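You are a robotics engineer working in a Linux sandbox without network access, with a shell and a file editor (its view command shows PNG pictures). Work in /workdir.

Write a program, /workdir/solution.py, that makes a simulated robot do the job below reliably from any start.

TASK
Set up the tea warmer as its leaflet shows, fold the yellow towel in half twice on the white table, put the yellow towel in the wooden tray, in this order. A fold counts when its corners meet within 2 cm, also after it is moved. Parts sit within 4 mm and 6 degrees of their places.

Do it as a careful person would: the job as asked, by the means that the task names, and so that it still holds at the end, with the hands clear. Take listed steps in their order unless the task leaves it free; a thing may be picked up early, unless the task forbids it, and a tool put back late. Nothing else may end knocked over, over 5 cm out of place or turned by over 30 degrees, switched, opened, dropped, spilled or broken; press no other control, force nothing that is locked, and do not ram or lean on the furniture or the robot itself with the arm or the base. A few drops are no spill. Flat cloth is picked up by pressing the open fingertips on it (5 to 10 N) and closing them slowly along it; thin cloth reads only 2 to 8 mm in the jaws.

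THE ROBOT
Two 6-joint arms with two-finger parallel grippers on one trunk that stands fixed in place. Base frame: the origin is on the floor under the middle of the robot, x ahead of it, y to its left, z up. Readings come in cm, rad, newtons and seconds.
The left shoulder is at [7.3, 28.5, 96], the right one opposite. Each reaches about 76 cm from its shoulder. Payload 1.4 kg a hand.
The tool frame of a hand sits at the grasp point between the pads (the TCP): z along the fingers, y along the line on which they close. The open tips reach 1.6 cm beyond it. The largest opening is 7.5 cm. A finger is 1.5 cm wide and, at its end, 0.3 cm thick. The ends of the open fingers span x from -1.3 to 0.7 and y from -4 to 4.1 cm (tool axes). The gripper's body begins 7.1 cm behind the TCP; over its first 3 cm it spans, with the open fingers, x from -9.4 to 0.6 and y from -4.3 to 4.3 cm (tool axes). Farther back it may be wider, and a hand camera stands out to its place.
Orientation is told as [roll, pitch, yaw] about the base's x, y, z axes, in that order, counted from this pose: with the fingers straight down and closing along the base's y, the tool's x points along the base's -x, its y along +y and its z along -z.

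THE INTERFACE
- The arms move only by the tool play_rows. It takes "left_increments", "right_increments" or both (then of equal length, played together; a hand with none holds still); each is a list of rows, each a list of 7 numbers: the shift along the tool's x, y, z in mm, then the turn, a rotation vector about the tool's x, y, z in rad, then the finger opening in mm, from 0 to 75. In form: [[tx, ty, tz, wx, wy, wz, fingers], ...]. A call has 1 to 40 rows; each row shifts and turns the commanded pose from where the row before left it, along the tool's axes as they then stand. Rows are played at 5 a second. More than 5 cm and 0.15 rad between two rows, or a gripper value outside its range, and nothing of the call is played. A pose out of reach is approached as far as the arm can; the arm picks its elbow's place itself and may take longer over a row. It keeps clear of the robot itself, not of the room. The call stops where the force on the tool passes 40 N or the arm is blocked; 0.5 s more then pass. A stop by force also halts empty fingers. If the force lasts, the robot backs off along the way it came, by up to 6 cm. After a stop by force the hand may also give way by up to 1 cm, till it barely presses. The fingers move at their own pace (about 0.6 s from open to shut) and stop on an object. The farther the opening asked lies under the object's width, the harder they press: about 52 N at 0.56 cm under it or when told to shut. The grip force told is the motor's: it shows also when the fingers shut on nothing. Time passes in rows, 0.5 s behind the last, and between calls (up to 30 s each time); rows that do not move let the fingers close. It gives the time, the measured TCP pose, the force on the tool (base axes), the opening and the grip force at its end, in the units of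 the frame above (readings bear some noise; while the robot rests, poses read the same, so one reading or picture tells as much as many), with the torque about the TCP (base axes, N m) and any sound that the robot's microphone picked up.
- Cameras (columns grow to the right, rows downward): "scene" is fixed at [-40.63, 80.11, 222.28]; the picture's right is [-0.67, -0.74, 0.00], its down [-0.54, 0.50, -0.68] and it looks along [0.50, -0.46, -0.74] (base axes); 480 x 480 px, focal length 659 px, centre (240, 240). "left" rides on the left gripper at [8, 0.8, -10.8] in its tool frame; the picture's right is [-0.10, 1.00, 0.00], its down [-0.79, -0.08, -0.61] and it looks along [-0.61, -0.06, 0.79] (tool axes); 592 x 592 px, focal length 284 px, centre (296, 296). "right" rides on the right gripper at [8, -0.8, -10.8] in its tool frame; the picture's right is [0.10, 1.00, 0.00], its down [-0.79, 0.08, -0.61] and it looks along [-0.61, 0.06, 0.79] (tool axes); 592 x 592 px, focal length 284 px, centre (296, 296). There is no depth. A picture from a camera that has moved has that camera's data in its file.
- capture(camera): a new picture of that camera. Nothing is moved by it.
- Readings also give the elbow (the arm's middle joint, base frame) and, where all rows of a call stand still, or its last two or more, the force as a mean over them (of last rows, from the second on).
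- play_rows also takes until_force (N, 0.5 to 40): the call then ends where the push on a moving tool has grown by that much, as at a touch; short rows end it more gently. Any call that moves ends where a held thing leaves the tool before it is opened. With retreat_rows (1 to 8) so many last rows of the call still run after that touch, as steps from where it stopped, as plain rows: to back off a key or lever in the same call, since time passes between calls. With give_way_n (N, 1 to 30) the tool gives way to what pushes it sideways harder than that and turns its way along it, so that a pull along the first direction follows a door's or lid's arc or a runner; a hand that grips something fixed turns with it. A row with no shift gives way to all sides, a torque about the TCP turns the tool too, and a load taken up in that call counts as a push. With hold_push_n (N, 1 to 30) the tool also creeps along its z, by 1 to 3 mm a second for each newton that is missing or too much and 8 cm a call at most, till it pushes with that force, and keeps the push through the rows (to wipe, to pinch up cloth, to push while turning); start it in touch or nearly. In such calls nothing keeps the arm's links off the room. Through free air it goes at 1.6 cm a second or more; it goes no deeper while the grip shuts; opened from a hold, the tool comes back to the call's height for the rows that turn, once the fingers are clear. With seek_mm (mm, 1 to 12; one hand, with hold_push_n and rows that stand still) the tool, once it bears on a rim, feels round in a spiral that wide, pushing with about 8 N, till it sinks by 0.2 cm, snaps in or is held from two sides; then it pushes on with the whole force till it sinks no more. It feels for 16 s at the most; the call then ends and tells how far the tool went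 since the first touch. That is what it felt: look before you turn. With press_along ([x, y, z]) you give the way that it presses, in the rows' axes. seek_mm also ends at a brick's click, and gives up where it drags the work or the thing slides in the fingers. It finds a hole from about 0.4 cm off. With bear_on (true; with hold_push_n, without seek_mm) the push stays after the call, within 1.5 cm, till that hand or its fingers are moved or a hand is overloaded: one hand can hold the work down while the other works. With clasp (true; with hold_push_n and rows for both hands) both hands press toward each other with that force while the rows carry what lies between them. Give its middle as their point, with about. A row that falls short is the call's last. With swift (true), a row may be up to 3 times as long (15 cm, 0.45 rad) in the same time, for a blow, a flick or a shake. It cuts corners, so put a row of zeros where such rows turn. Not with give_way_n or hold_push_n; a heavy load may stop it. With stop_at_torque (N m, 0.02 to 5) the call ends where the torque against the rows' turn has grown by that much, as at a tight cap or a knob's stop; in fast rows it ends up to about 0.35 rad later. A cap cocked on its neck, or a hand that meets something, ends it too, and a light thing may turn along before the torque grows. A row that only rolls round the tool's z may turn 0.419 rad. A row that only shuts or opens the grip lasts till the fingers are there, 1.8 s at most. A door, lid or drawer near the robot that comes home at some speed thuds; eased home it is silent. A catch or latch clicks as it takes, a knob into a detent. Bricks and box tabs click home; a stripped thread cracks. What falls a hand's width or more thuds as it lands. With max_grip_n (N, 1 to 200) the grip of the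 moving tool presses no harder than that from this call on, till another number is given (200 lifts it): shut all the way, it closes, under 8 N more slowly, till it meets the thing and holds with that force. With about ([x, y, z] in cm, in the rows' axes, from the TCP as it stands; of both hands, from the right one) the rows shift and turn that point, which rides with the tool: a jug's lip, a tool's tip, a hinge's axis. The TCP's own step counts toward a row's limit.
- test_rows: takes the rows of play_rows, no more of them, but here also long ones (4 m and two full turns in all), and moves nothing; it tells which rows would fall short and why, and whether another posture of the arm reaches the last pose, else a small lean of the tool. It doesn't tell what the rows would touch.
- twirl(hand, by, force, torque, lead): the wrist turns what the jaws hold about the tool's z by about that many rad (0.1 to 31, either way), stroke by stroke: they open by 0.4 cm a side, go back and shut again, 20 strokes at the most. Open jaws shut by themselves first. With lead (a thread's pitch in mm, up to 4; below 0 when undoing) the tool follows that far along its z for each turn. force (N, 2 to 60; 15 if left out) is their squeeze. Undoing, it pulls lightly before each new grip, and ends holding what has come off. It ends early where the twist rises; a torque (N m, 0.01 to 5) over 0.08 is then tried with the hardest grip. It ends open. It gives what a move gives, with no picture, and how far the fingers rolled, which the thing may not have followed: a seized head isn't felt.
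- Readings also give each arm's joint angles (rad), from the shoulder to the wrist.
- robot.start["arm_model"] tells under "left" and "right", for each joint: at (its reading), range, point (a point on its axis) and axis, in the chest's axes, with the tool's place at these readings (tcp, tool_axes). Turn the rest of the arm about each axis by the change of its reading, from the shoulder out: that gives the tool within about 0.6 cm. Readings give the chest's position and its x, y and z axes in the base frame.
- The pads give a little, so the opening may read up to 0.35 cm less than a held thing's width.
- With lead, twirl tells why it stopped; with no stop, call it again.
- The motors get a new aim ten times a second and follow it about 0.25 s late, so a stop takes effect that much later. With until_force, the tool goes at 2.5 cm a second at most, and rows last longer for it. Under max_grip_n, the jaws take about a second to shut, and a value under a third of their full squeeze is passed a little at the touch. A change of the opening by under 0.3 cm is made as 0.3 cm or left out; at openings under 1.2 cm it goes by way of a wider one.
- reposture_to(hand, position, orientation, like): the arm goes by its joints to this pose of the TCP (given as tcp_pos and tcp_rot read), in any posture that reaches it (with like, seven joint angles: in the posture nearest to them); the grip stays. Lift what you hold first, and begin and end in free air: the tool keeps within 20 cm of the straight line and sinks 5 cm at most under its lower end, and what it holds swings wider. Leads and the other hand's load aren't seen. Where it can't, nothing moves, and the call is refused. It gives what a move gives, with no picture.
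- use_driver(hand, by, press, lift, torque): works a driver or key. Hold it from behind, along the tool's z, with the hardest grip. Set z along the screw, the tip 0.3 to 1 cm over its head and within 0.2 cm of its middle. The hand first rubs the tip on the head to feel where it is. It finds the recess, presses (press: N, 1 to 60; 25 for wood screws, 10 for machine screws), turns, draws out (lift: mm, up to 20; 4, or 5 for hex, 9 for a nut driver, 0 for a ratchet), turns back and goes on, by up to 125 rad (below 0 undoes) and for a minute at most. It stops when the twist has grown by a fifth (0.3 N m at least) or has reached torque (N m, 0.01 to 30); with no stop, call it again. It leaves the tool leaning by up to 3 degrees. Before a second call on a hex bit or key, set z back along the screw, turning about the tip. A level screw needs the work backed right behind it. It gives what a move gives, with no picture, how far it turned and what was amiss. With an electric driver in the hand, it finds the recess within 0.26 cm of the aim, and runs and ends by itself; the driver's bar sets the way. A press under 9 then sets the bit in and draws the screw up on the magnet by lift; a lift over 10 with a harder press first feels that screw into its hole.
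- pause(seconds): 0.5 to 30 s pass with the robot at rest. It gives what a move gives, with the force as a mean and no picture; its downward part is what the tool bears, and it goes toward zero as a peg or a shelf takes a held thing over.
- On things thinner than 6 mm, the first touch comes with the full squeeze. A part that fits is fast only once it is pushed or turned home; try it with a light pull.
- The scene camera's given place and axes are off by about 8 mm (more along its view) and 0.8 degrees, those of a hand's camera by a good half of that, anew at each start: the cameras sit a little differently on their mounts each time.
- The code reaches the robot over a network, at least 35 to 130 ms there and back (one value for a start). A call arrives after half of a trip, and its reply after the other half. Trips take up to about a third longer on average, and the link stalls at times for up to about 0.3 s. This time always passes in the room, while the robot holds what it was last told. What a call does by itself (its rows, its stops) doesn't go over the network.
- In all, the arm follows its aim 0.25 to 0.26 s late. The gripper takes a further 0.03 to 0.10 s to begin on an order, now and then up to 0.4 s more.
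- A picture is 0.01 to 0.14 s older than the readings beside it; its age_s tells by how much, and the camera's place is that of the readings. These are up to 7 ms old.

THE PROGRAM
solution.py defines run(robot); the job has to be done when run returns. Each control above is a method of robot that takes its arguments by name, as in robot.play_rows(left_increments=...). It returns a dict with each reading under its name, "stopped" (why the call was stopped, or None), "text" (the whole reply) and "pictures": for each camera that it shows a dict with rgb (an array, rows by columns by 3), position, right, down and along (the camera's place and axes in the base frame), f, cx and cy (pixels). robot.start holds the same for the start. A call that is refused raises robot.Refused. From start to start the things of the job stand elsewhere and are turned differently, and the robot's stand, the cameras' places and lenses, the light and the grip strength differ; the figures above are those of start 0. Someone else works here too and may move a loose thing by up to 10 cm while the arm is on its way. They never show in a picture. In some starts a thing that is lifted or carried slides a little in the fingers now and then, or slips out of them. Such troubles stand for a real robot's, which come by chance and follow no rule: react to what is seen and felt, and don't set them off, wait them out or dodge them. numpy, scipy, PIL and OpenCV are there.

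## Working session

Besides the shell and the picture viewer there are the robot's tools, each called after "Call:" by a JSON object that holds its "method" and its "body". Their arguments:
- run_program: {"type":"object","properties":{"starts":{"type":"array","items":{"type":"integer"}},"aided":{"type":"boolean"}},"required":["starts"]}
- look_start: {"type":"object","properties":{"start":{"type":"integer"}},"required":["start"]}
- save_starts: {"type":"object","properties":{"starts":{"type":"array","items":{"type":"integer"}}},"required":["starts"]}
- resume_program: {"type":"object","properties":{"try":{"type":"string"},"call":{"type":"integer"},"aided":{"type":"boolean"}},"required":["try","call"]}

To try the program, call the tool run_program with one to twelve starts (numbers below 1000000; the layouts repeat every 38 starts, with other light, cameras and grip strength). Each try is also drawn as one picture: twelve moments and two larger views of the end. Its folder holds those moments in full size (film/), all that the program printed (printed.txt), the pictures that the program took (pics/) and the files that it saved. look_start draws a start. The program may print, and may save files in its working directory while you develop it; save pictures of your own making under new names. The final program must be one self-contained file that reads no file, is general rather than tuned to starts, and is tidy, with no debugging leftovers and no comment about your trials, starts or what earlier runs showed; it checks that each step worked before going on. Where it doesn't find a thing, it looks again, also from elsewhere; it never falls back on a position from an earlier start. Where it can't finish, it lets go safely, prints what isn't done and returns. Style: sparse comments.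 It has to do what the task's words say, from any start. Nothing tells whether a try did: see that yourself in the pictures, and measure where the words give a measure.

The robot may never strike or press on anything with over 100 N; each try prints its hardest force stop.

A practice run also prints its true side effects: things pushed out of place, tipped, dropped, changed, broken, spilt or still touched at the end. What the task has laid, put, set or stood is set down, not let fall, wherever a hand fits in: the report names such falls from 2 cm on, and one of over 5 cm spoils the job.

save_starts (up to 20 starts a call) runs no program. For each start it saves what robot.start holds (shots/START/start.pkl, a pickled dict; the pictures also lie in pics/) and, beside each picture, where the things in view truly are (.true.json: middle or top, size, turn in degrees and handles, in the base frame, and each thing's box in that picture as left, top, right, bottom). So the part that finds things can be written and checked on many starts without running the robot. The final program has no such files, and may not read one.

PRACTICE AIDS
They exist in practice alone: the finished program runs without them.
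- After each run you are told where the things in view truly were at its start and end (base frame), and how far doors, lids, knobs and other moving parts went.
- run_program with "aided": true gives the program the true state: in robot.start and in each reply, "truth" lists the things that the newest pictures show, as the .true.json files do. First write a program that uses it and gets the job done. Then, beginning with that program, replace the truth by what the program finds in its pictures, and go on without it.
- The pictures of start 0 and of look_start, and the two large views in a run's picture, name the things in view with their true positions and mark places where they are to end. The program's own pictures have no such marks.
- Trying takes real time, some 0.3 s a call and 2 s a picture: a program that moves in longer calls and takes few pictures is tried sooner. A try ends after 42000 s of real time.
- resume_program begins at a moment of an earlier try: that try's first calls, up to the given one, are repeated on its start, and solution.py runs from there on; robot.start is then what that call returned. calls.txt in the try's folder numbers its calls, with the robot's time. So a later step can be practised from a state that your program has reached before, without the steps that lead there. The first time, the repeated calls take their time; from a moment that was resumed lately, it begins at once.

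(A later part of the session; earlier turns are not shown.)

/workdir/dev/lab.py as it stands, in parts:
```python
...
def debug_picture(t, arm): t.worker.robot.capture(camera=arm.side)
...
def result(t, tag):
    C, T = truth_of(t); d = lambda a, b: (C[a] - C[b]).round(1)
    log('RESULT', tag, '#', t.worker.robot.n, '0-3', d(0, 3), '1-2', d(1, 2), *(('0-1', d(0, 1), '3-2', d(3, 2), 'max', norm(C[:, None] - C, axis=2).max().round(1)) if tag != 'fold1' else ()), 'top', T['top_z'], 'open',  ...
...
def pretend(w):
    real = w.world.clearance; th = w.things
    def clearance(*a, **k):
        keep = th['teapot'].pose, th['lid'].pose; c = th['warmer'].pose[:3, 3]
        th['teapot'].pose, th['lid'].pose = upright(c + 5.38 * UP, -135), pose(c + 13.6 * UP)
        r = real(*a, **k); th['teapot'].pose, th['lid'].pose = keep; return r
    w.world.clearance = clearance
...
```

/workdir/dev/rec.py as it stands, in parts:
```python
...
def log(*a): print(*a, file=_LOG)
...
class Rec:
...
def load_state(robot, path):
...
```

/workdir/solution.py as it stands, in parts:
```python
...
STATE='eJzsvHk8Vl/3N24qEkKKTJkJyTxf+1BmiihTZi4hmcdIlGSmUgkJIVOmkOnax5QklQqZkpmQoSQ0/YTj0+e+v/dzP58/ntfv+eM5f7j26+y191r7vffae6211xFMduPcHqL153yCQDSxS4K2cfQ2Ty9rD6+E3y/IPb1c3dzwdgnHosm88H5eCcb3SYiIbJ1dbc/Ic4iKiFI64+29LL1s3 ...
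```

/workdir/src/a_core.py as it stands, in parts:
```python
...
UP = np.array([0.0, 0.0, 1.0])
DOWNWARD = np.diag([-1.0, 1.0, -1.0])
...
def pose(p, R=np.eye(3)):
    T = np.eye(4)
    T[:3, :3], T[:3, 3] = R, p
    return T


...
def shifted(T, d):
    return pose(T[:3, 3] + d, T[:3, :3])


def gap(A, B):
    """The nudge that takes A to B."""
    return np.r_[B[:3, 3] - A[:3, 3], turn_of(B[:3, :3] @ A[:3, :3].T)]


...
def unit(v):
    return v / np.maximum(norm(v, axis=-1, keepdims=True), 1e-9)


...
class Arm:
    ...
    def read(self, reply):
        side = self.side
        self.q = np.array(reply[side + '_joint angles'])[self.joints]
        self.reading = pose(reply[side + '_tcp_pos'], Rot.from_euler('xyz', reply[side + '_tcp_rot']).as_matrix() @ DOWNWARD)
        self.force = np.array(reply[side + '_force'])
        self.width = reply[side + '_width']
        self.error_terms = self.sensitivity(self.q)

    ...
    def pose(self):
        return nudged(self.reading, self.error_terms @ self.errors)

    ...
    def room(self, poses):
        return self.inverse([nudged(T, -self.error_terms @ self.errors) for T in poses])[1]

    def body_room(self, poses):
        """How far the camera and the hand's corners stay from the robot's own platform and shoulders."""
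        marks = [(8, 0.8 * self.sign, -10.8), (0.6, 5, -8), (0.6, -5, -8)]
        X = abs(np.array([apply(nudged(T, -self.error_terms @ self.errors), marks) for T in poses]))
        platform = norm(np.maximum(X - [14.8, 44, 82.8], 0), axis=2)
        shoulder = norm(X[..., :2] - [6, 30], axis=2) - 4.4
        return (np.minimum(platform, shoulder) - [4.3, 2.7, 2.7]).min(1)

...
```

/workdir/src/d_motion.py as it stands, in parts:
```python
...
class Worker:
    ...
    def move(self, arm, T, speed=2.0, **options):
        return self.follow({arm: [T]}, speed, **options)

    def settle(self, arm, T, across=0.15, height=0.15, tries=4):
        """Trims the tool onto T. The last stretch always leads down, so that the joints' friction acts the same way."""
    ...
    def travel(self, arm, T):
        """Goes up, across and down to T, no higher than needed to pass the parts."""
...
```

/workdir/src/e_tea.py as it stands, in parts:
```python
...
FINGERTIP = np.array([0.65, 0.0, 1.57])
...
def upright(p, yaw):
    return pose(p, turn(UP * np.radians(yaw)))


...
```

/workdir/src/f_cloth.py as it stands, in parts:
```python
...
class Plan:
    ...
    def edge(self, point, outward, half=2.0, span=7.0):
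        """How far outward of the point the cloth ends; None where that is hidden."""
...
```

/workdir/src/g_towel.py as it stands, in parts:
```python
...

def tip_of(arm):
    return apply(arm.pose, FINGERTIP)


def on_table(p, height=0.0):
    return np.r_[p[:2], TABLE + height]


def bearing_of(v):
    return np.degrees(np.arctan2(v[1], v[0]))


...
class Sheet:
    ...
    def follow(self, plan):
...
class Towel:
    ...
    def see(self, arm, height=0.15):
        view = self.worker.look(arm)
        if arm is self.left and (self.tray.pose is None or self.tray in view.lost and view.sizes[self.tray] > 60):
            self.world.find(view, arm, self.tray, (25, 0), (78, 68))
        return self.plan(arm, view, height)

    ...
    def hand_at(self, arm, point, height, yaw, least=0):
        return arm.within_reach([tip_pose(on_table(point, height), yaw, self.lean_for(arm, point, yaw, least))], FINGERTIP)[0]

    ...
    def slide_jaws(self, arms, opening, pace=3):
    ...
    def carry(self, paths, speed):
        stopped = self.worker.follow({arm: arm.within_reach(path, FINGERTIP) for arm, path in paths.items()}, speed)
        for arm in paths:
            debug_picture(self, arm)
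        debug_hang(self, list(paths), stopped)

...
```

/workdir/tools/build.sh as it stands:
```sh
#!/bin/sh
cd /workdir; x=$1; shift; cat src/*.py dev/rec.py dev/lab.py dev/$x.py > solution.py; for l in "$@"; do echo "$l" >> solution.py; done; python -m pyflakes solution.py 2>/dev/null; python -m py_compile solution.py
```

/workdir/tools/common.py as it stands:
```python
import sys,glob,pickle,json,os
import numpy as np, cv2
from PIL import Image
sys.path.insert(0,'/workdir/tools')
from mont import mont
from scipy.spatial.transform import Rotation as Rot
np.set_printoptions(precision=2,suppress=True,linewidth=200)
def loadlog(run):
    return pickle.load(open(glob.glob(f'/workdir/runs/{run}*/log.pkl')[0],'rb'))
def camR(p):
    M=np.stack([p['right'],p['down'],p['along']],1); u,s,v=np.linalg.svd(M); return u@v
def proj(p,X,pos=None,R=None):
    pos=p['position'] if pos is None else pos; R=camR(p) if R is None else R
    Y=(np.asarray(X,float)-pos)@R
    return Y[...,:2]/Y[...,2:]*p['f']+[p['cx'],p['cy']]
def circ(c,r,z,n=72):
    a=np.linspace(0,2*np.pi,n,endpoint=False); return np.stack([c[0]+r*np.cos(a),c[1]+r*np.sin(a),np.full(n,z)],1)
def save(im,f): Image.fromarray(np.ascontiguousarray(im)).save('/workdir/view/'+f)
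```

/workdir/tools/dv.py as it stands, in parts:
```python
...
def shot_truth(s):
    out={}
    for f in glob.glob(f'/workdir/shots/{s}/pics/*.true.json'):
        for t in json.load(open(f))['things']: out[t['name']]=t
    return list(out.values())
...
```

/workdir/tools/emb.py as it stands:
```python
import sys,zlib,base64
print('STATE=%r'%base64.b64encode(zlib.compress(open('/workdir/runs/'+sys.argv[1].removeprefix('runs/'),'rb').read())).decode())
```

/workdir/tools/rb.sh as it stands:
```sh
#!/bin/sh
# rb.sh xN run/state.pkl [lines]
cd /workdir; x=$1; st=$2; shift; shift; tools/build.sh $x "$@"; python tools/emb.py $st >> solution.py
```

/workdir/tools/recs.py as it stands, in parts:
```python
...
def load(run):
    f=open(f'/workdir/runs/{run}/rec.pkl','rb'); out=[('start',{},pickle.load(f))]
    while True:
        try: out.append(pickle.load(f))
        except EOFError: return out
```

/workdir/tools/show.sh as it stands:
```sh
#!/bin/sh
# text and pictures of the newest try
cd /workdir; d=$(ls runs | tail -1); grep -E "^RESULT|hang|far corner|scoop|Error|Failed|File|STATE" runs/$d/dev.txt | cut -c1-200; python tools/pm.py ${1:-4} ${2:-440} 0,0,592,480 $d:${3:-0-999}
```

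View /workdir/view/m.png

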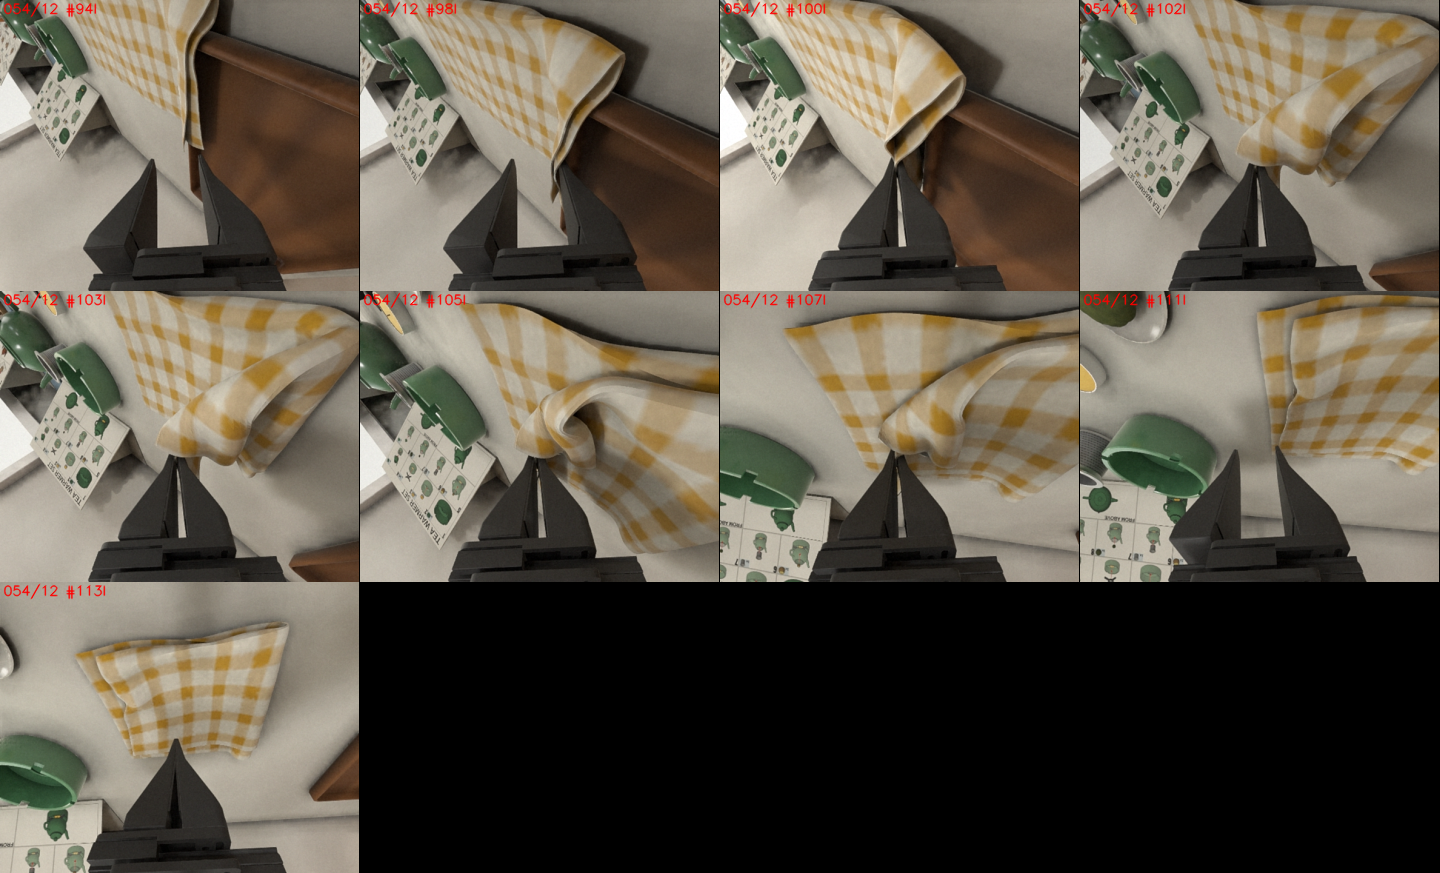

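```bash
cd /workdir && cat tools/dv.py; cat dev/g6.py; ls shots | head -50 | tr '\n' ' '; ls shots/0 shots/0/pics; sed -n '/def clearance/,/^$/p' src/c_vision.py
```

```text
import sys,os; sys.path.insert(0,'/workdir/tools')
from common import *
import time
def log(*a): print(*a)
for _f in sorted(glob.glob('/workdir/src/*.py')): exec(compile(open(_f).read(),_f,'exec'))
NAMES={'green tea warmer':'warmer','tealight':'tealight','cross grate':'grate','green teapot':'teapot','ginger piece':'ginger','steel infuser':'infuser','blooming tea ball':'ball','green teapot lid':'lid','little dish':'dish'}
def true_poses(truth):
    out={}
    for t in truth:
        if t['name'] in NAMES:
            n=NAMES[t['name']]; T=pose([*t['centre'][:2],74.42 if n=='ball' else 74.],turn(UP*np.radians(t['yaw'])))
            if n=='teapot': T=T@pose([-.18,0,0])
            out[n]=T
    return out
def shot_truth(s):
    out={}
    for f in glob.glob(f'/workdir/shots/{s}/pics/*.true.json'):
        for t in json.load(open(f))['things']: out[t['name']]=t
    return list(out.values())
def overlay(view,edges=None,s=1,rows=400):
    im=cv2.resize(view.rgb[:rows],None,fx=s,fy=s,interpolation=cv2.INTER_CUBIC)
    for th,E in (edges or view.edges).items():
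        T=th.place; u,n,a=image_normals(view,apply(T,E[:,:3]),E[:,3:6]@T[:3,:3].T)
        e,b=edge_offsets(view.image,u,n,E[:,6:],np.full(len(E),3.)); ok=(b>.04)&(abs(e)<.6+1.5*np.hypot(.35,.025*norm(a,axis=1)))
        for q,k in zip(u,ok): cv2.circle(im,(int(q[0]*s),int(q[1]*s)),1,(0,0,255) if k else (255,0,0),-1)
    return im
exec(open('/workdir/tools/dv.py').read())
import pickle
class R: pass
r=R(); r.start=pickle.load(open('/workdir/shots/2/start.pkl','rb'))
w=Worker(r); th=w.things; t=Towel(w)
for tx,ty in [(41.5,-7.1),(41.5,7.9),(46.5,-7.1),(46.5,7.9),(51.5,-7.1),(51.5,2.9),(51.5,12.9),(56.5,-7.1),(56.5,-2.1),(56.5,12.9)]:
    c=np.array([tx+2.5,ty-27.4,74.]); th['warmer'].pose=pose(c); th['tray'].pose=pose([tx-2,ty+29.5,74])
    th['teapot'].pose, th['lid'].pose = upright(c + 5.38 * UP, -135), pose(c + 13.6 * UP)
    arms=w.arms; fw=np.array([1.,0]); res=[]
    for dx in (-6,-8,-10,-12,-14):
      for dy in (-3,0,3,6):
        for lean in (32,):
            P={a:tip_pose(on_table([tx+dx,ty+dy+a.sign*5.5],.3),-90*a.sign,lean) for a in arms}
            room=min(a.room([T]).min() for a,T in P.items()); cl=w.world.clearance(list(P.values()),4.8).min()
            out=[]
            for a,T in P.items():
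                start=T@pose(FINGERTIP); L=16.2; end=np.array([tx-15,start[1,3]]); top=end+fw*1.1*L
                steps=[(start[:2,3],.6*L,10),(start[:2,3],L+4,20),(top,L+4,30)]+[(top-fw*1.1*L*np.sin(x),1.2+(L-.5)*np.cos(x),30) for x in np.radians((0,20,40,55,70,90))]
                Q=[nudged(start,np.r_[on_table(p,h)-start[:3,3],np.cross(UP,[-1,0,0])*np.radians(tl)])@pose(-FINGERTIP) for p,h,tl in steps]
                out.append((w.world.clearance(Q,0).min(),a.room(Q).min(),a.body_room(Q).min()))
            out=np.min(out,0)
            if room>.06 and cl>.8: res.append(f'({dx},{dy}) r{room:.2f} c{cl:.1f} |{out[0]:.1f},{out[1]:.2f},{out[2]:.1f}')
    print(tx,ty,len(res),'  '.join(res[:5]))
0 1 10 11 12 13 14 15 16 17 18 19 2 20 21 22 23 24 25 26 27 28 29 3 30 31 32 33 34 35 36 37 4 5 6 7 8 9 shots/0:
pics
start.pkl

shots/0/pics:
000_left.json
000_left.png
000_left.true.json
000_right.json
000_right.png
000_right.true.json
000_scene.json
000_scene.png
000_scene.true.json
    def clearance(self, poses, opening, skip=(), held=None, fingers=COARSE_FINGER):
        """For each pose of a hand, how far it and what it holds stay from the parts."""
        clouds = [both_fingers(fingers, opening), HAND_BODY] + ([apply(held.pose, held.tree.data[::5])] if held else [])
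        slack = np.concatenate([np.full(len(cloud), s) for cloud, s in zip(clouds, (0.1, 0.6, 0.2))])
        T = np.array(poses)
        X = np.vstack(clouds) @ T[:, :3, :3].transpose(0, 2, 1) + T[:, None, :3, 3]
        room = np.where(slack > 0.5, X[..., 2] - TABLE - 1, 3.0)
        for thing in self.known():
            if thing.holder is None and thing not in skip:
                Y = apply(inv(thing.pose), X)
                near = (Y[..., 2] < thing.height + 3) & (norm(Y[..., :2], axis=2) < thing.radius + 3)
                distance = thing.tree.query(Y[near], distance_upper_bound=3.6)[0]
                room[near] = np.minimum(room[near], distance - np.broadcast_to(slack, near.shape)[near])
        return room.min(1)
```

```bash
cd /workdir && cat > dev/g7.py <<'EOF'
exec(open('/workdir/tools/dv.py').read())
import pickle
class R: pass
r=R(); r.start=pickle.load(open('/workdir/shots/2/start.pkl','rb'))
w=Worker(r); th=w.things; t=Towel(w); arm=w.left
def H(p,z,lean,roll,yaw=0):
    R=Rot.from_euler('yxz',[-lean,roll,yaw],degrees=True).as_matrix()@DOWNWARD
    return pose(on_table(np.array(p),z)-R@FINGERTIP,R)
for s in range(38):
    T={x['name']:x for x in shot_truth(s)}
    tx,ty=T['yellow towel']['centre'][:2]; ax,ay=T['wooden tray']['centre'][:2]
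    c=np.array([tx+2.5,ty-27.4,74.]); th['warmer'].pose=pose(c); th['tray'].pose=pose([ax,ay,74])
    th['teapot'].pose, th['lid'].pose = upright(c + 5.38 * UP, -135), pose(c + 13.6 * UP)
    crease=max(tx-15.3, ax-16); x=crease+7; rim=ay-9.9; end=rim+2.6-35.6; out=[]
    for roll in (10,0,-10,-25,-40):
        ok=[]
        for pull in (0,3,6,9):
            for lean in (10,20,30,40):
                P=[H((x,end+pull+k),z,lean,q) for k,z,q in ((9,4.5,-45),(3.5,1.5,roll),(-.5,3,roll),(-1,6,roll))]
                S=[H((x,rim+k),z,lean,-50) for k,z in ((6,7),(2,2.4),(pull,6))]
                if arm.room(P+S).min()>.04 and w.world.clearance(P,3.).min()>1.2 and arm.body_room(P+S).min()>.3: ok.append((pull,lean))
            if ok: break
        out.append(f"{roll}:{ok[0][0]}/{ok[0][1]}-{ok[-1][1]}" if ok else f"{roll}:none")
    print(s,tx,ty,round(ax-tx,1),round(crease-tx,1),' '.join(out))
EOF
python dev/g7.py | sort -k2,2n -k3,3n
```

```text
1 46.5 2.9 -1.4 -15.3 10:0/30-40 0:0/10-40 -10:0/10-40 -25:0/10-30 -40:0/10-30
0 51.5 -2.1 0.7 -15.3 10:3/40-40 0:0/40-40 -10:0/30-40 -25:0/10-30 -40:0/10-30
2 51.5 2.9 1.4 -14.6 10:0/40-40 0:0/30-40 -10:0/20-40 -25:0/10-30 -40:0/10-30Traceback (most recent call last):
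  File "/workdir/dev/g7.py", line 11, in <module>
    tx,ty=T['yellow towel']['centre'][:2]; ax,ay=T['wooden tray']['centre'][:2]
                                                 ~^^^^^^^^^^^^^^^
KeyError: 'wooden tray'
```

```bash
cd /workdir && sed -i "s/ax,ay=T\['wooden tray'\]\['centre'\]\[:2\]/ax,ay=T['wooden tray']['centre'][:2] if 'wooden tray' in T else (tx+2.99,ty+30)/" dev/g7.py && python dev/g7.py | sort -k2,2n -k3,3n
```

```text
21 41.5 -7.1 -1.4 -15.3 10:6/40-40 0:3/30-40 -10:0/20-40 -25:0/10-30 -40:0/10-30
12 41.5 2.9 3.3 -12.7 10:0/20-40 0:0/10-40 -10:0/10-40 -25:0/10-30 -40:0/10-30
11 41.5 7.9 0.0 -15.3 10:0/10-40 0:0/10-40 -10:0/10-40 -25:0/10-30 -40:0/10-30
31 41.5 7.9 0.0 -15.3 10:0/10-40 0:0/10-40 -10:0/10-40 -25:0/10-30 -40:0/10-30
33 41.5 7.9 3.0 -13.0 10:0/10-40 0:0/10-40 -10:0/10-40 -25:0/10-30 -40:0/10-30
23 46.5 -7.1 0.0 -15.3 10:6/40-40 0:3/30-40 -10:0/30-40 -25:0/10-30 -40:0/10-30
6 46.5 -2.1 -4.8 -15.3 10:0/40-40 0:0/30-40 -10:0/10-40 -25:0/10-30 -40:0/10-30
9 46.5 -2.1 1.1 -14.9 10:3/40-40 0:0/30-40 -10:0/20-40 -25:0/10-30 -40:0/10-30
1 46.5 2.9 -1.4 -15.3 10:0/30-40 0:0/10-40 -10:0/10-40 -25:0/10-30 -40:0/10-30
17 46.5 2.9 2.5 -13.5 10:0/30-40 0:0/20-40 -10:0/10-40 -25:0/10-30 -40:0/10-30
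19 46.5 2.9 -1.1 -15.3 10:0/30-40 0:0/10-40 -10:0/10-40 -25:0/10-30 -40:0/10-30
20 46.5 2.9 -1.3 -15.3 10:0/30-40 0:0/10-40 -10:0/10-40 -25:0/10-30 -40:0/10-30
28 46.5 2.9 0.2 -15.3 10:0/30-40 0:0/10-40 -10:0/10-40 -25:0/10-30 -40:0/10-30
36 46.5 2.9 -2.2 -15.3 10:0/30-40 0:0/10-40 -10:0/10-40 -25:0/10-30 -40:0/10-30
37 46.5 2.9 1.1 -14.9 10:0/30-40 0:0/10-40 -10:0/10-40 -25:0/10-30 -40:0/10-30
5 46.5 2.9 3.0 -13.0 10:0/30-40 0:0/20-40 -10:0/10-40 -25:0/10-30 -40:0/10-30
15 46.5 7.9 -0.6 -15.3 10:0/10-40 0:0/10-40 -10:0/10-40 -25:0/10-30 -40:0/10-30
25 46.5 7.9 3.0 -13.0 10:0/20-40 0:0/10-40 -10:0/10-40 -25:0/10-30 -40:0/10-30
27 46.5 7.9 -3.1 -15.3 10:0/10-40 0:0/10-40 -10:0/10-40 -25:0/10-30 -40:0/10-30
30 46.5 7.9 3.0 -13.0 10:0/20-40 0:0/10-40 -10:0/10-40 -25:0/10-30 -40:0/10-30
10 51.5 -7.1 -2.2 -15.3 10:9/40-40 0:3/40-40 -10:0/40-40 -25:0/20-30 -40:0/10-30
16 51.5 -7.1 -4.7 -15.3 10:9/40-40 0:3/40-40 -10:0/40-40 -25:0/20-30 -40:0/10-30
26 51.5 -7.1 2.6 -13.4 10:9/40-40 0:6/40-40 -10:0/40-40 -25:0/20-30 -40:0/10-30
0 51.5 -2.1 0.7 -15.3 10:3/40-40 0:0/40-40 -10:0/30-40 -25:0/10-30 -40:0/10-30
18 51.5 -2.1 2.4 -13.6 10:3/40-40 0:0/40-40 -10:0/30-40 -25:0/10-30 -40:0/10-30
29 51.5 -2.1 -1.2 -15.3 10:3/40-40 0:0/40-40 -10:0/30-40 -25:0/10-30 -40:0/10-30
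7 51.5 -2.1 -4.7 -15.3 10:3/40-40 0:0/40-40 -10:0/30-40 -25:0/10-30 -40:0/10-30
2 51.5 2.9 1.4 -14.6 10:0/40-40 0:0/30-40 -10:0/20-40 -25:0/10-30 -40:0/10-30
24 51.5 2.9 1.6 -14.4 10:0/40-40 0:0/30-40 -10:0/20-40 -25:0/10-30 -40:0/10-30
35 51.5 2.9 3.0 -13.0 10:0/40-40 0:0/30-40 -10:0/20-40 -25:0/10-30 -40:0/10-30
13 51.5 7.9 -1.2 -15.3 10:0/20-40 0:0/10-40 -10:0/10-40 -25:0/10-30 -40:0/10-30
22 51.5 7.9 3.0 -13.0 10:0/30-40 0:0/20-40 -10:0/10-40 -25:0/10-30 -40:0/10-30
3 51.5 12.9 3.0 -13.0 10:0/20-40 0:0/10-40 -10:0/10-40 -25:0/10-30 -40:0/10-30
4 51.5 12.9 3.1 -12.9 10:0/20-40 0:0/10-40 -10:0/10-40 -25:0/10-30 -40:0/10-30
14 56.5 -7.1 0.0 -15.3 10:none 0:6/40-40 -10:3/40-40 -25:0/30-30 -40:0/20-30
32 56.5 -2.1 -1.6 -15.3 10:6/40-40 0:3/40-40 -10:0/40-40 -25:0/20-30 -40:0/10-30
8 56.5 -2.1 1.4 -14.6 10:6/40-40 0:3/40-40 -10:0/40-40 -25:0/20-30 -40:0/10-30
34 56.5 12.9 3.0 -13.0 10:0/30-40 0:0/20-40 -10:0/20-40 -25:0/20-30 -40:0/20-30
```

```bash
cd /workdir && grep -n "LAYERS\|Pinch" dev/g_towel_030.txt | head; sed -n '/    def pinch/,/^    def [a-z_]*(self.*):$/p' dev/g_towel_030.txt | head -60; grep -h "^RESULT" runs/030_*/dev.txt runs/031_*/dev.txt | grep -E "fold2|held|over|end " | cut -c1-170
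```

```text
9:Pinch = namedtuple('Pinch', 'opening inset step roll width flap')
10:ONE_LAYER = Pinch(3.6, 2.9, 0.13, 0, 0.1, 5.5)
11:TWO_LAYERS = Pinch(3.8, 3.1, 0.3, 17, 0.1, 3.8)
12:FOUR_LAYERS = Pinch(5.2, 4.5, 0.65, 10, 0.2, 3.0)
    def pinch(self, arm, edge, outward, pinch, yaw, lean, side=None, inset=0.0):
        """Takes hold of an edge near the given place, or that far from the corner to one side.

        The cloth only rises if both fingertips bear. After a miss it has moved with the lower one."""
        slope = 1.0 - np.degrees(pinch.step / pinch.opening)
        for attempt in range(4):
            arm.opening = pinch.opening
            self.worker.travel(arm, self.hand(arm, [on_table(edge - outward * 2, 6)], yaw, lean)[0])
            plan = self.see(arm, 0.15 + pinch.step / 2)
            if side is not None:
                edge = edge + side * ((plan.edge(edge + side * inset - outward * 3, side) or 0))
            beyond = plan.edge(edge, outward)
            log('   edge', edge, beyond)
            if beyond is None:
                return None
            edge = edge + outward * beyond
            slope += (-1.5 if beyond > 0.7 else 0.9) * (attempt > 0)
            roll = slope * np.sign(aim(0, yaw)[:2, 1] @ outward)
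            at = tip_pose(on_table(edge - outward * (pinch.inset - pinch.opening / 2), pinch.step / 2), yaw, lean, roll)
            if self.close_on(arm, at, outward, pinch):
                return edge
            self.worker.jaws(arm, pinch.opening / 2, pinch.opening)
            self.worker.lift(arm, 2.5)
        return None

    def let_go(self, arms, forward, sweep=2.5, opening=2.0):
RESULT fold2 # 83 0-3 [-0.3 -3.7 -2.3] 1-2 [-0.5  1.2  1.5] 0-1 [-3.2 -2.  -1.4] 3-2 [-3.4  2.9  2.4] max 5.1 top 78.9 open 0.28
RESULT held # 93 0-3 [-1.5 -4.4 -2. ] 1-2 [-0.5  1.2  1.5] 0-1 [-3.2 -1.6 -1.3] 3-2 [-2.2  4.   2.2] max 5.1 top 77.7 open 0.25
RESULT over # 95 0-3 [ 0.1 -3.4  0.5] 1-2 [ 0.   1.2 -0.5] 0-1 [-2.2 -1.1  0.5] 3-2 [-2.3  3.5 -0.5] max 4.2 top 80.6 open 0.22
RESULT end # 103 0-3 [-0.4 -4.3 -1.5] 1-2 [-0.1  1.7  1. ] 0-1 [-2.4 -1.3 -0.6] 3-2 [-2.1  4.7  1.9] max 5.5 top 77.9 open 0.28
RESULT variant {'held': True, 'tilt0': 20}
RESULT fold2 # 84 0-3 [ -3.5 -15.2  -1.6] 1-2 [0.4 1.  0.2] 0-1 [-6.1  3.1  0. ] 3-2 [-2.2 19.3  1.8] max 19.5 top 77.6 open 0.29
RESULT held # 95 0-3 [ -4.1 -13.   -3.5] 1-2 [0.5 1.  0.2] 0-1 [-5.8  3.7  0. ] 3-2 [-1.2 17.7  3.7] max 18.1 top 77.8 open 0.26
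RESULT over # 97 0-3 [ -1.9 -11.8  -6.8] 1-2 [ 0.8  0.8 -1.7] 0-1 [-6.6  2.6 -0.1] 3-2 [-3.9 15.2  5. ] max 16.6 top 81.6 open 0.24
RESULT end # 105 0-3 [ -2.4 -14.3  -3.5] 1-2 [1.  2.  0.1] 0-1 [-6.4  2.9  0.1] 3-2 [-3.  19.2  3.7] max 19.8 top 78.3 open 0.27
RESULT fold2 # 85 0-3 [-0.1 -3.1 -1. ] 1-2 [-0.5  1.3  1.8] 0-1 [-2.1 -0.9 -1. ] 3-2 [-2.5  3.5  1.8] max 4.7 top 77.6 open 0.27
RESULT held # 95 0-3 [-0.5 -3.9 -1.1] 1-2 [-0.3  1.3  1.8] 0-1 [-2.3 -0.6 -1.1] 3-2 [-2.1  4.6  1.8] max 5.4 top 77.8 open 0.26
RESULT variant {'held': True}
RESULT fold2 # 83 0-3 [ -2.  -19.4  -1.9] 1-2 [-0.2  3.1  1.7] 0-1 [-5.5  1.9 -1.4] 3-2 [-3.7 24.4  2.2] max 24.8 top 78.9 open 0.32
```

```bash
cd /workdir && python - <<'EOF'
p='/workdir/src/g_towel.py'; s=open(p).read()
s=s.replace('''def tip_of(arm):''','''def sidelong(tip, yaw, lean, roll, opening=0.0):
    """Pose of a hand that is rolled toward its left, by the tip of the lower finger."""
    R = Rot.from_euler('yxz', [-lean, -roll, yaw], degrees=True).as_matrix() @ DOWNWARD
    return pose(tip - R @ (FINGERTIP + [0, opening and opening / 2 + 0.15, 0]), R)


def tip_of(arm):''')
open(p,'w').write(s)
EOF
cat > dev/x17.py <<'EOF'
def take(t, roll=60, lean=15, opening=3.6, inside=1.0, low=0.3):
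    w, arm, C = t.worker, t.left, t.corners
    out = unit(C[0] + C[3] - C[1] - C[2]); yaw = bearing_of(out) - 90; p = (C[0] + C[3]) / 2; arm.opening = opening
    w.travel(arm, t.hand_at(arm, p - out * 5, 9, yaw - 90))
    plan = t.see(arm, 1.0); beyond = plan.edge(p, out); log('RESULT edge', beyond); p = p + out * beyond
    hand = lambda v, z: sidelong(on_table(p + out * v, z), yaw, lean, roll, opening)
    w.travel(arm, hand(2, 5)); w.move(arm, hand(1.2, 2)); w.settle(arm, hand(1.2, low), .2, .1)
    w.move(arm, hand(-inside, low), .5); log('RESULT at', gap(arm.pose, hand(-inside, low))[:3], arm.force); debug_picture(t, arm); result(t, 'at')
    t.slide_jaws([arm], 0., 2); debug_picture(t, arm); log('RESULT width', arm.width); result(t, 'held')
    return out
def run(robot):
    robot = Rec(robot)
    try:
        w = load_state(robot, STATE); pretend(w); t = Towel(w); t.corners = w.corners; t.brink = w.keep[0]; arm = w.left; result(t, 'start')
        for v in V:
            log('RESULT', v)
            out = take(t, **v); T = arm.pose
            t.carry({arm: [shifted(T, np.r_[out * 1.5, 4])]}, 1); result(t, 'lifted')
            w.follow({arm: [shifted(T, np.r_[out * 1.0, 0])]}, 1); t.slide_jaws([arm], 3.6, 2); t.carry({arm: [shifted(T, np.r_[out * 4.5, .3]), shifted(T, np.r_[out * 4.5, 5])]}, 1); result(t, 'down')
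    except Exception:
        log(traceback.format_exc()); print(traceback.format_exc()[-100:])
EOF
tools/rb.sh x17 054_start12/state2.pkl "V=[dict(), dict(roll=45, inside=1.2)]"
```

```text
(no output)
```

Call:
{"method": "resume_program", "body": {"try": "054_start12", "call": 113, "aided": true}}

```text
start 12: the program ran to its end; ended at 269 s after 31 calls; force stops 0; side effects: none; picture: runs/055_start12/film.png
truly, at the start (base frame, cm): green tea warmer middle [44.0, -24.5, 76.5], turned -45.0 degrees; tealight middle [32.3, -27.3, 74.8], turned -89.0 degrees; cross grate middle [28.0, -36.6, 74.6], turned -45.0 degrees; green teapot middle [41.5, -46.5, 78.4], turned 179.0 degrees; ginger piece middle [23.8, -34.6, 74.8], turned -93.0 degrees; steel infuser middle [43.0, -35.5, 77.0], turned -90.0 degrees; blooming tea ball middle [27.8, -19.6, 76.0], turned -93.0 degrees; green teapot lid middle [25.7, -55.0, 75.9], turned -112.0 degrees; yellow towel middle [41.5, 2.9, 74.1], its own corners [[25.4, 21.2, 74.2], [26.6, -15.0, 74.3], [56.7, -14.9, 74.1], [55.5, 21.4, 74.1]], 100% lying open; white table top [46.5, -8.0, 74.0], turned -90.0 degrees; towel tray top [44.8, 32.6, 74.5], turned 0.0 degrees; little dish middle [27.8, -19.6, 74.6], turned -93.0 degrees; teapot leaflet middle [63.9, -38.0, 85.4], turned -90.0 degrees; wooden tray middle [44.8, 32.6, 75.2], turned 0.0 degrees
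truly, at the end (base frame, cm): green tea warmer middle [44.0, -24.5, 76.5], turned -45.0 degrees; tealight middle [32.3, -27.3, 74.8], turned -89.0 degrees; cross grate middle [28.0, -36.6, 74.6], turned -45.0 degrees; green teapot middle [41.5, -46.5, 78.4], turned 179.0 degrees; ginger piece middle [23.8, -34.6, 74.8], turned -93.0 degrees; steel infuser middle [43.0, -35.5, 77.0], turned -90.0 degrees; blooming tea ball middle [27.8, -19.6, 76.0], turned -93.0 degrees; green teapot lid middle [25.7, -55.0, 75.9], turned -112.0 degrees; yellow towel middle [36.2, 3.2, 74.6], its own corners [[43.5, -4.8, 74.8], [43.5, -5.0, 74.1], [43.7, -6.0, 74.2], [43.2, -4.6, 74.6]], 27% lying open; white table top [46.5, -8.0, 74.0], turned -90.0 degrees; wooden tray middle [44.8, 32.6, 75.2], turned 0.0 degrees; little dish middle [27.8, -19.6, 74.6], turned -93.0 degrees; teapot leaflet middle [63.9, -38.0, 85.4], turned -90.0 degrees; lower tree half middle [35.5, -76.1, 78.7], turned -90.0 degrees
```

```bash
cd /workdir && tools/show.sh 5 340 114-999 | grep -v hang
```

```text
RESULT start # 113 0-3 [-0.7 -0.8  0.3] 1-2 [-0.2  0.9 -0.1] 0-1 [-1.1 -0.2  0.8] 3-2 [-0.6  1.5  0.4] max 1.7 top 76.8 open 0.28
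RESULT {}
RESULT edge 0.4499999999999737
RESULT at [-0.14 -0.03 -0.04] [-0.5  0.3  1.3]
RESULT at # 120 0-3 [-0.6 -0.8  0.3] 1-2 [-0.2  0.9 -0.1] 0-1 [-1.  -0.2  0.8] 3-2 [-0.6  1.5  0.4] max 1.7 top 76.8 open 0.28
RESULT width 0.25
RESULT held # 122 0-3 [-0.1 -0.5  0.3] 1-2 [-0.1  0.9 -0.1] 0-1 [-0.5  0.1  0.7] 3-2 [-0.5  1.5  0.3] max 1.6 top 77.2 open 0.27
RESULT lifted # 124 0-3 [ 0.  -0.5  0.3] 1-2 [-0.2  0.9 -0.1] 0-1 [-0.4  0.   0.7] 3-2 [-0.6  1.4  0.3] max 1.6 top 80.4 open 0.25
RESULT down # 128 0-3 [ 0.1 -0.5  0.3] 1-2 [-0.2  0.9 -0.1] 0-1 [-0.3  0.   0.7] 3-2 [-0.6  1.4  0.3] max 1.6 top 76.8 open 0.27
RESULT {'roll': 45, 'inside': 1.2}
RESULT edge 2.069999999999968
RESULT at [-0.09 -0.14 -0.12] [0.5 1.2 0.6]
RESULT at # 136 0-3 [ 0.1 -0.5  0.3] 1-2 [-0.2  0.9 -0.1] 0-1 [-0.3  0.   0.7] 3-2 [-0.6  1.4  0.3] max 1.6 top 76.9 open 0.26
RESULT width 0.34
RESULT held # 138 0-3 [ 0.1 -0.6  0.3] 1-2 [-0.2  1.  -0.1] 0-1 [-0.3 -0.1  0.7] 3-2 [-0.6  1.5  0.3] max 1.6 top 77.4 open 0.26
RESULT lifted # 140 0-3 [ 0.2 -0.2  0.3] 1-2 [-0.1  0.9 -0.1] 0-1 [-0.2  0.3  0.8] 3-2 [-0.5  1.4  0.4] max 1.5 top 81.0 open 0.25
RESULT down # 144 0-3 [ 0.3 -0.2  0.2] 1-2 [-0.2  1.  -0.1] 0-1 [0.  0.2 0.7] 3-2 [-0.5  1.4  0.4] max 1.5 top 76.8 open 0.27
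```

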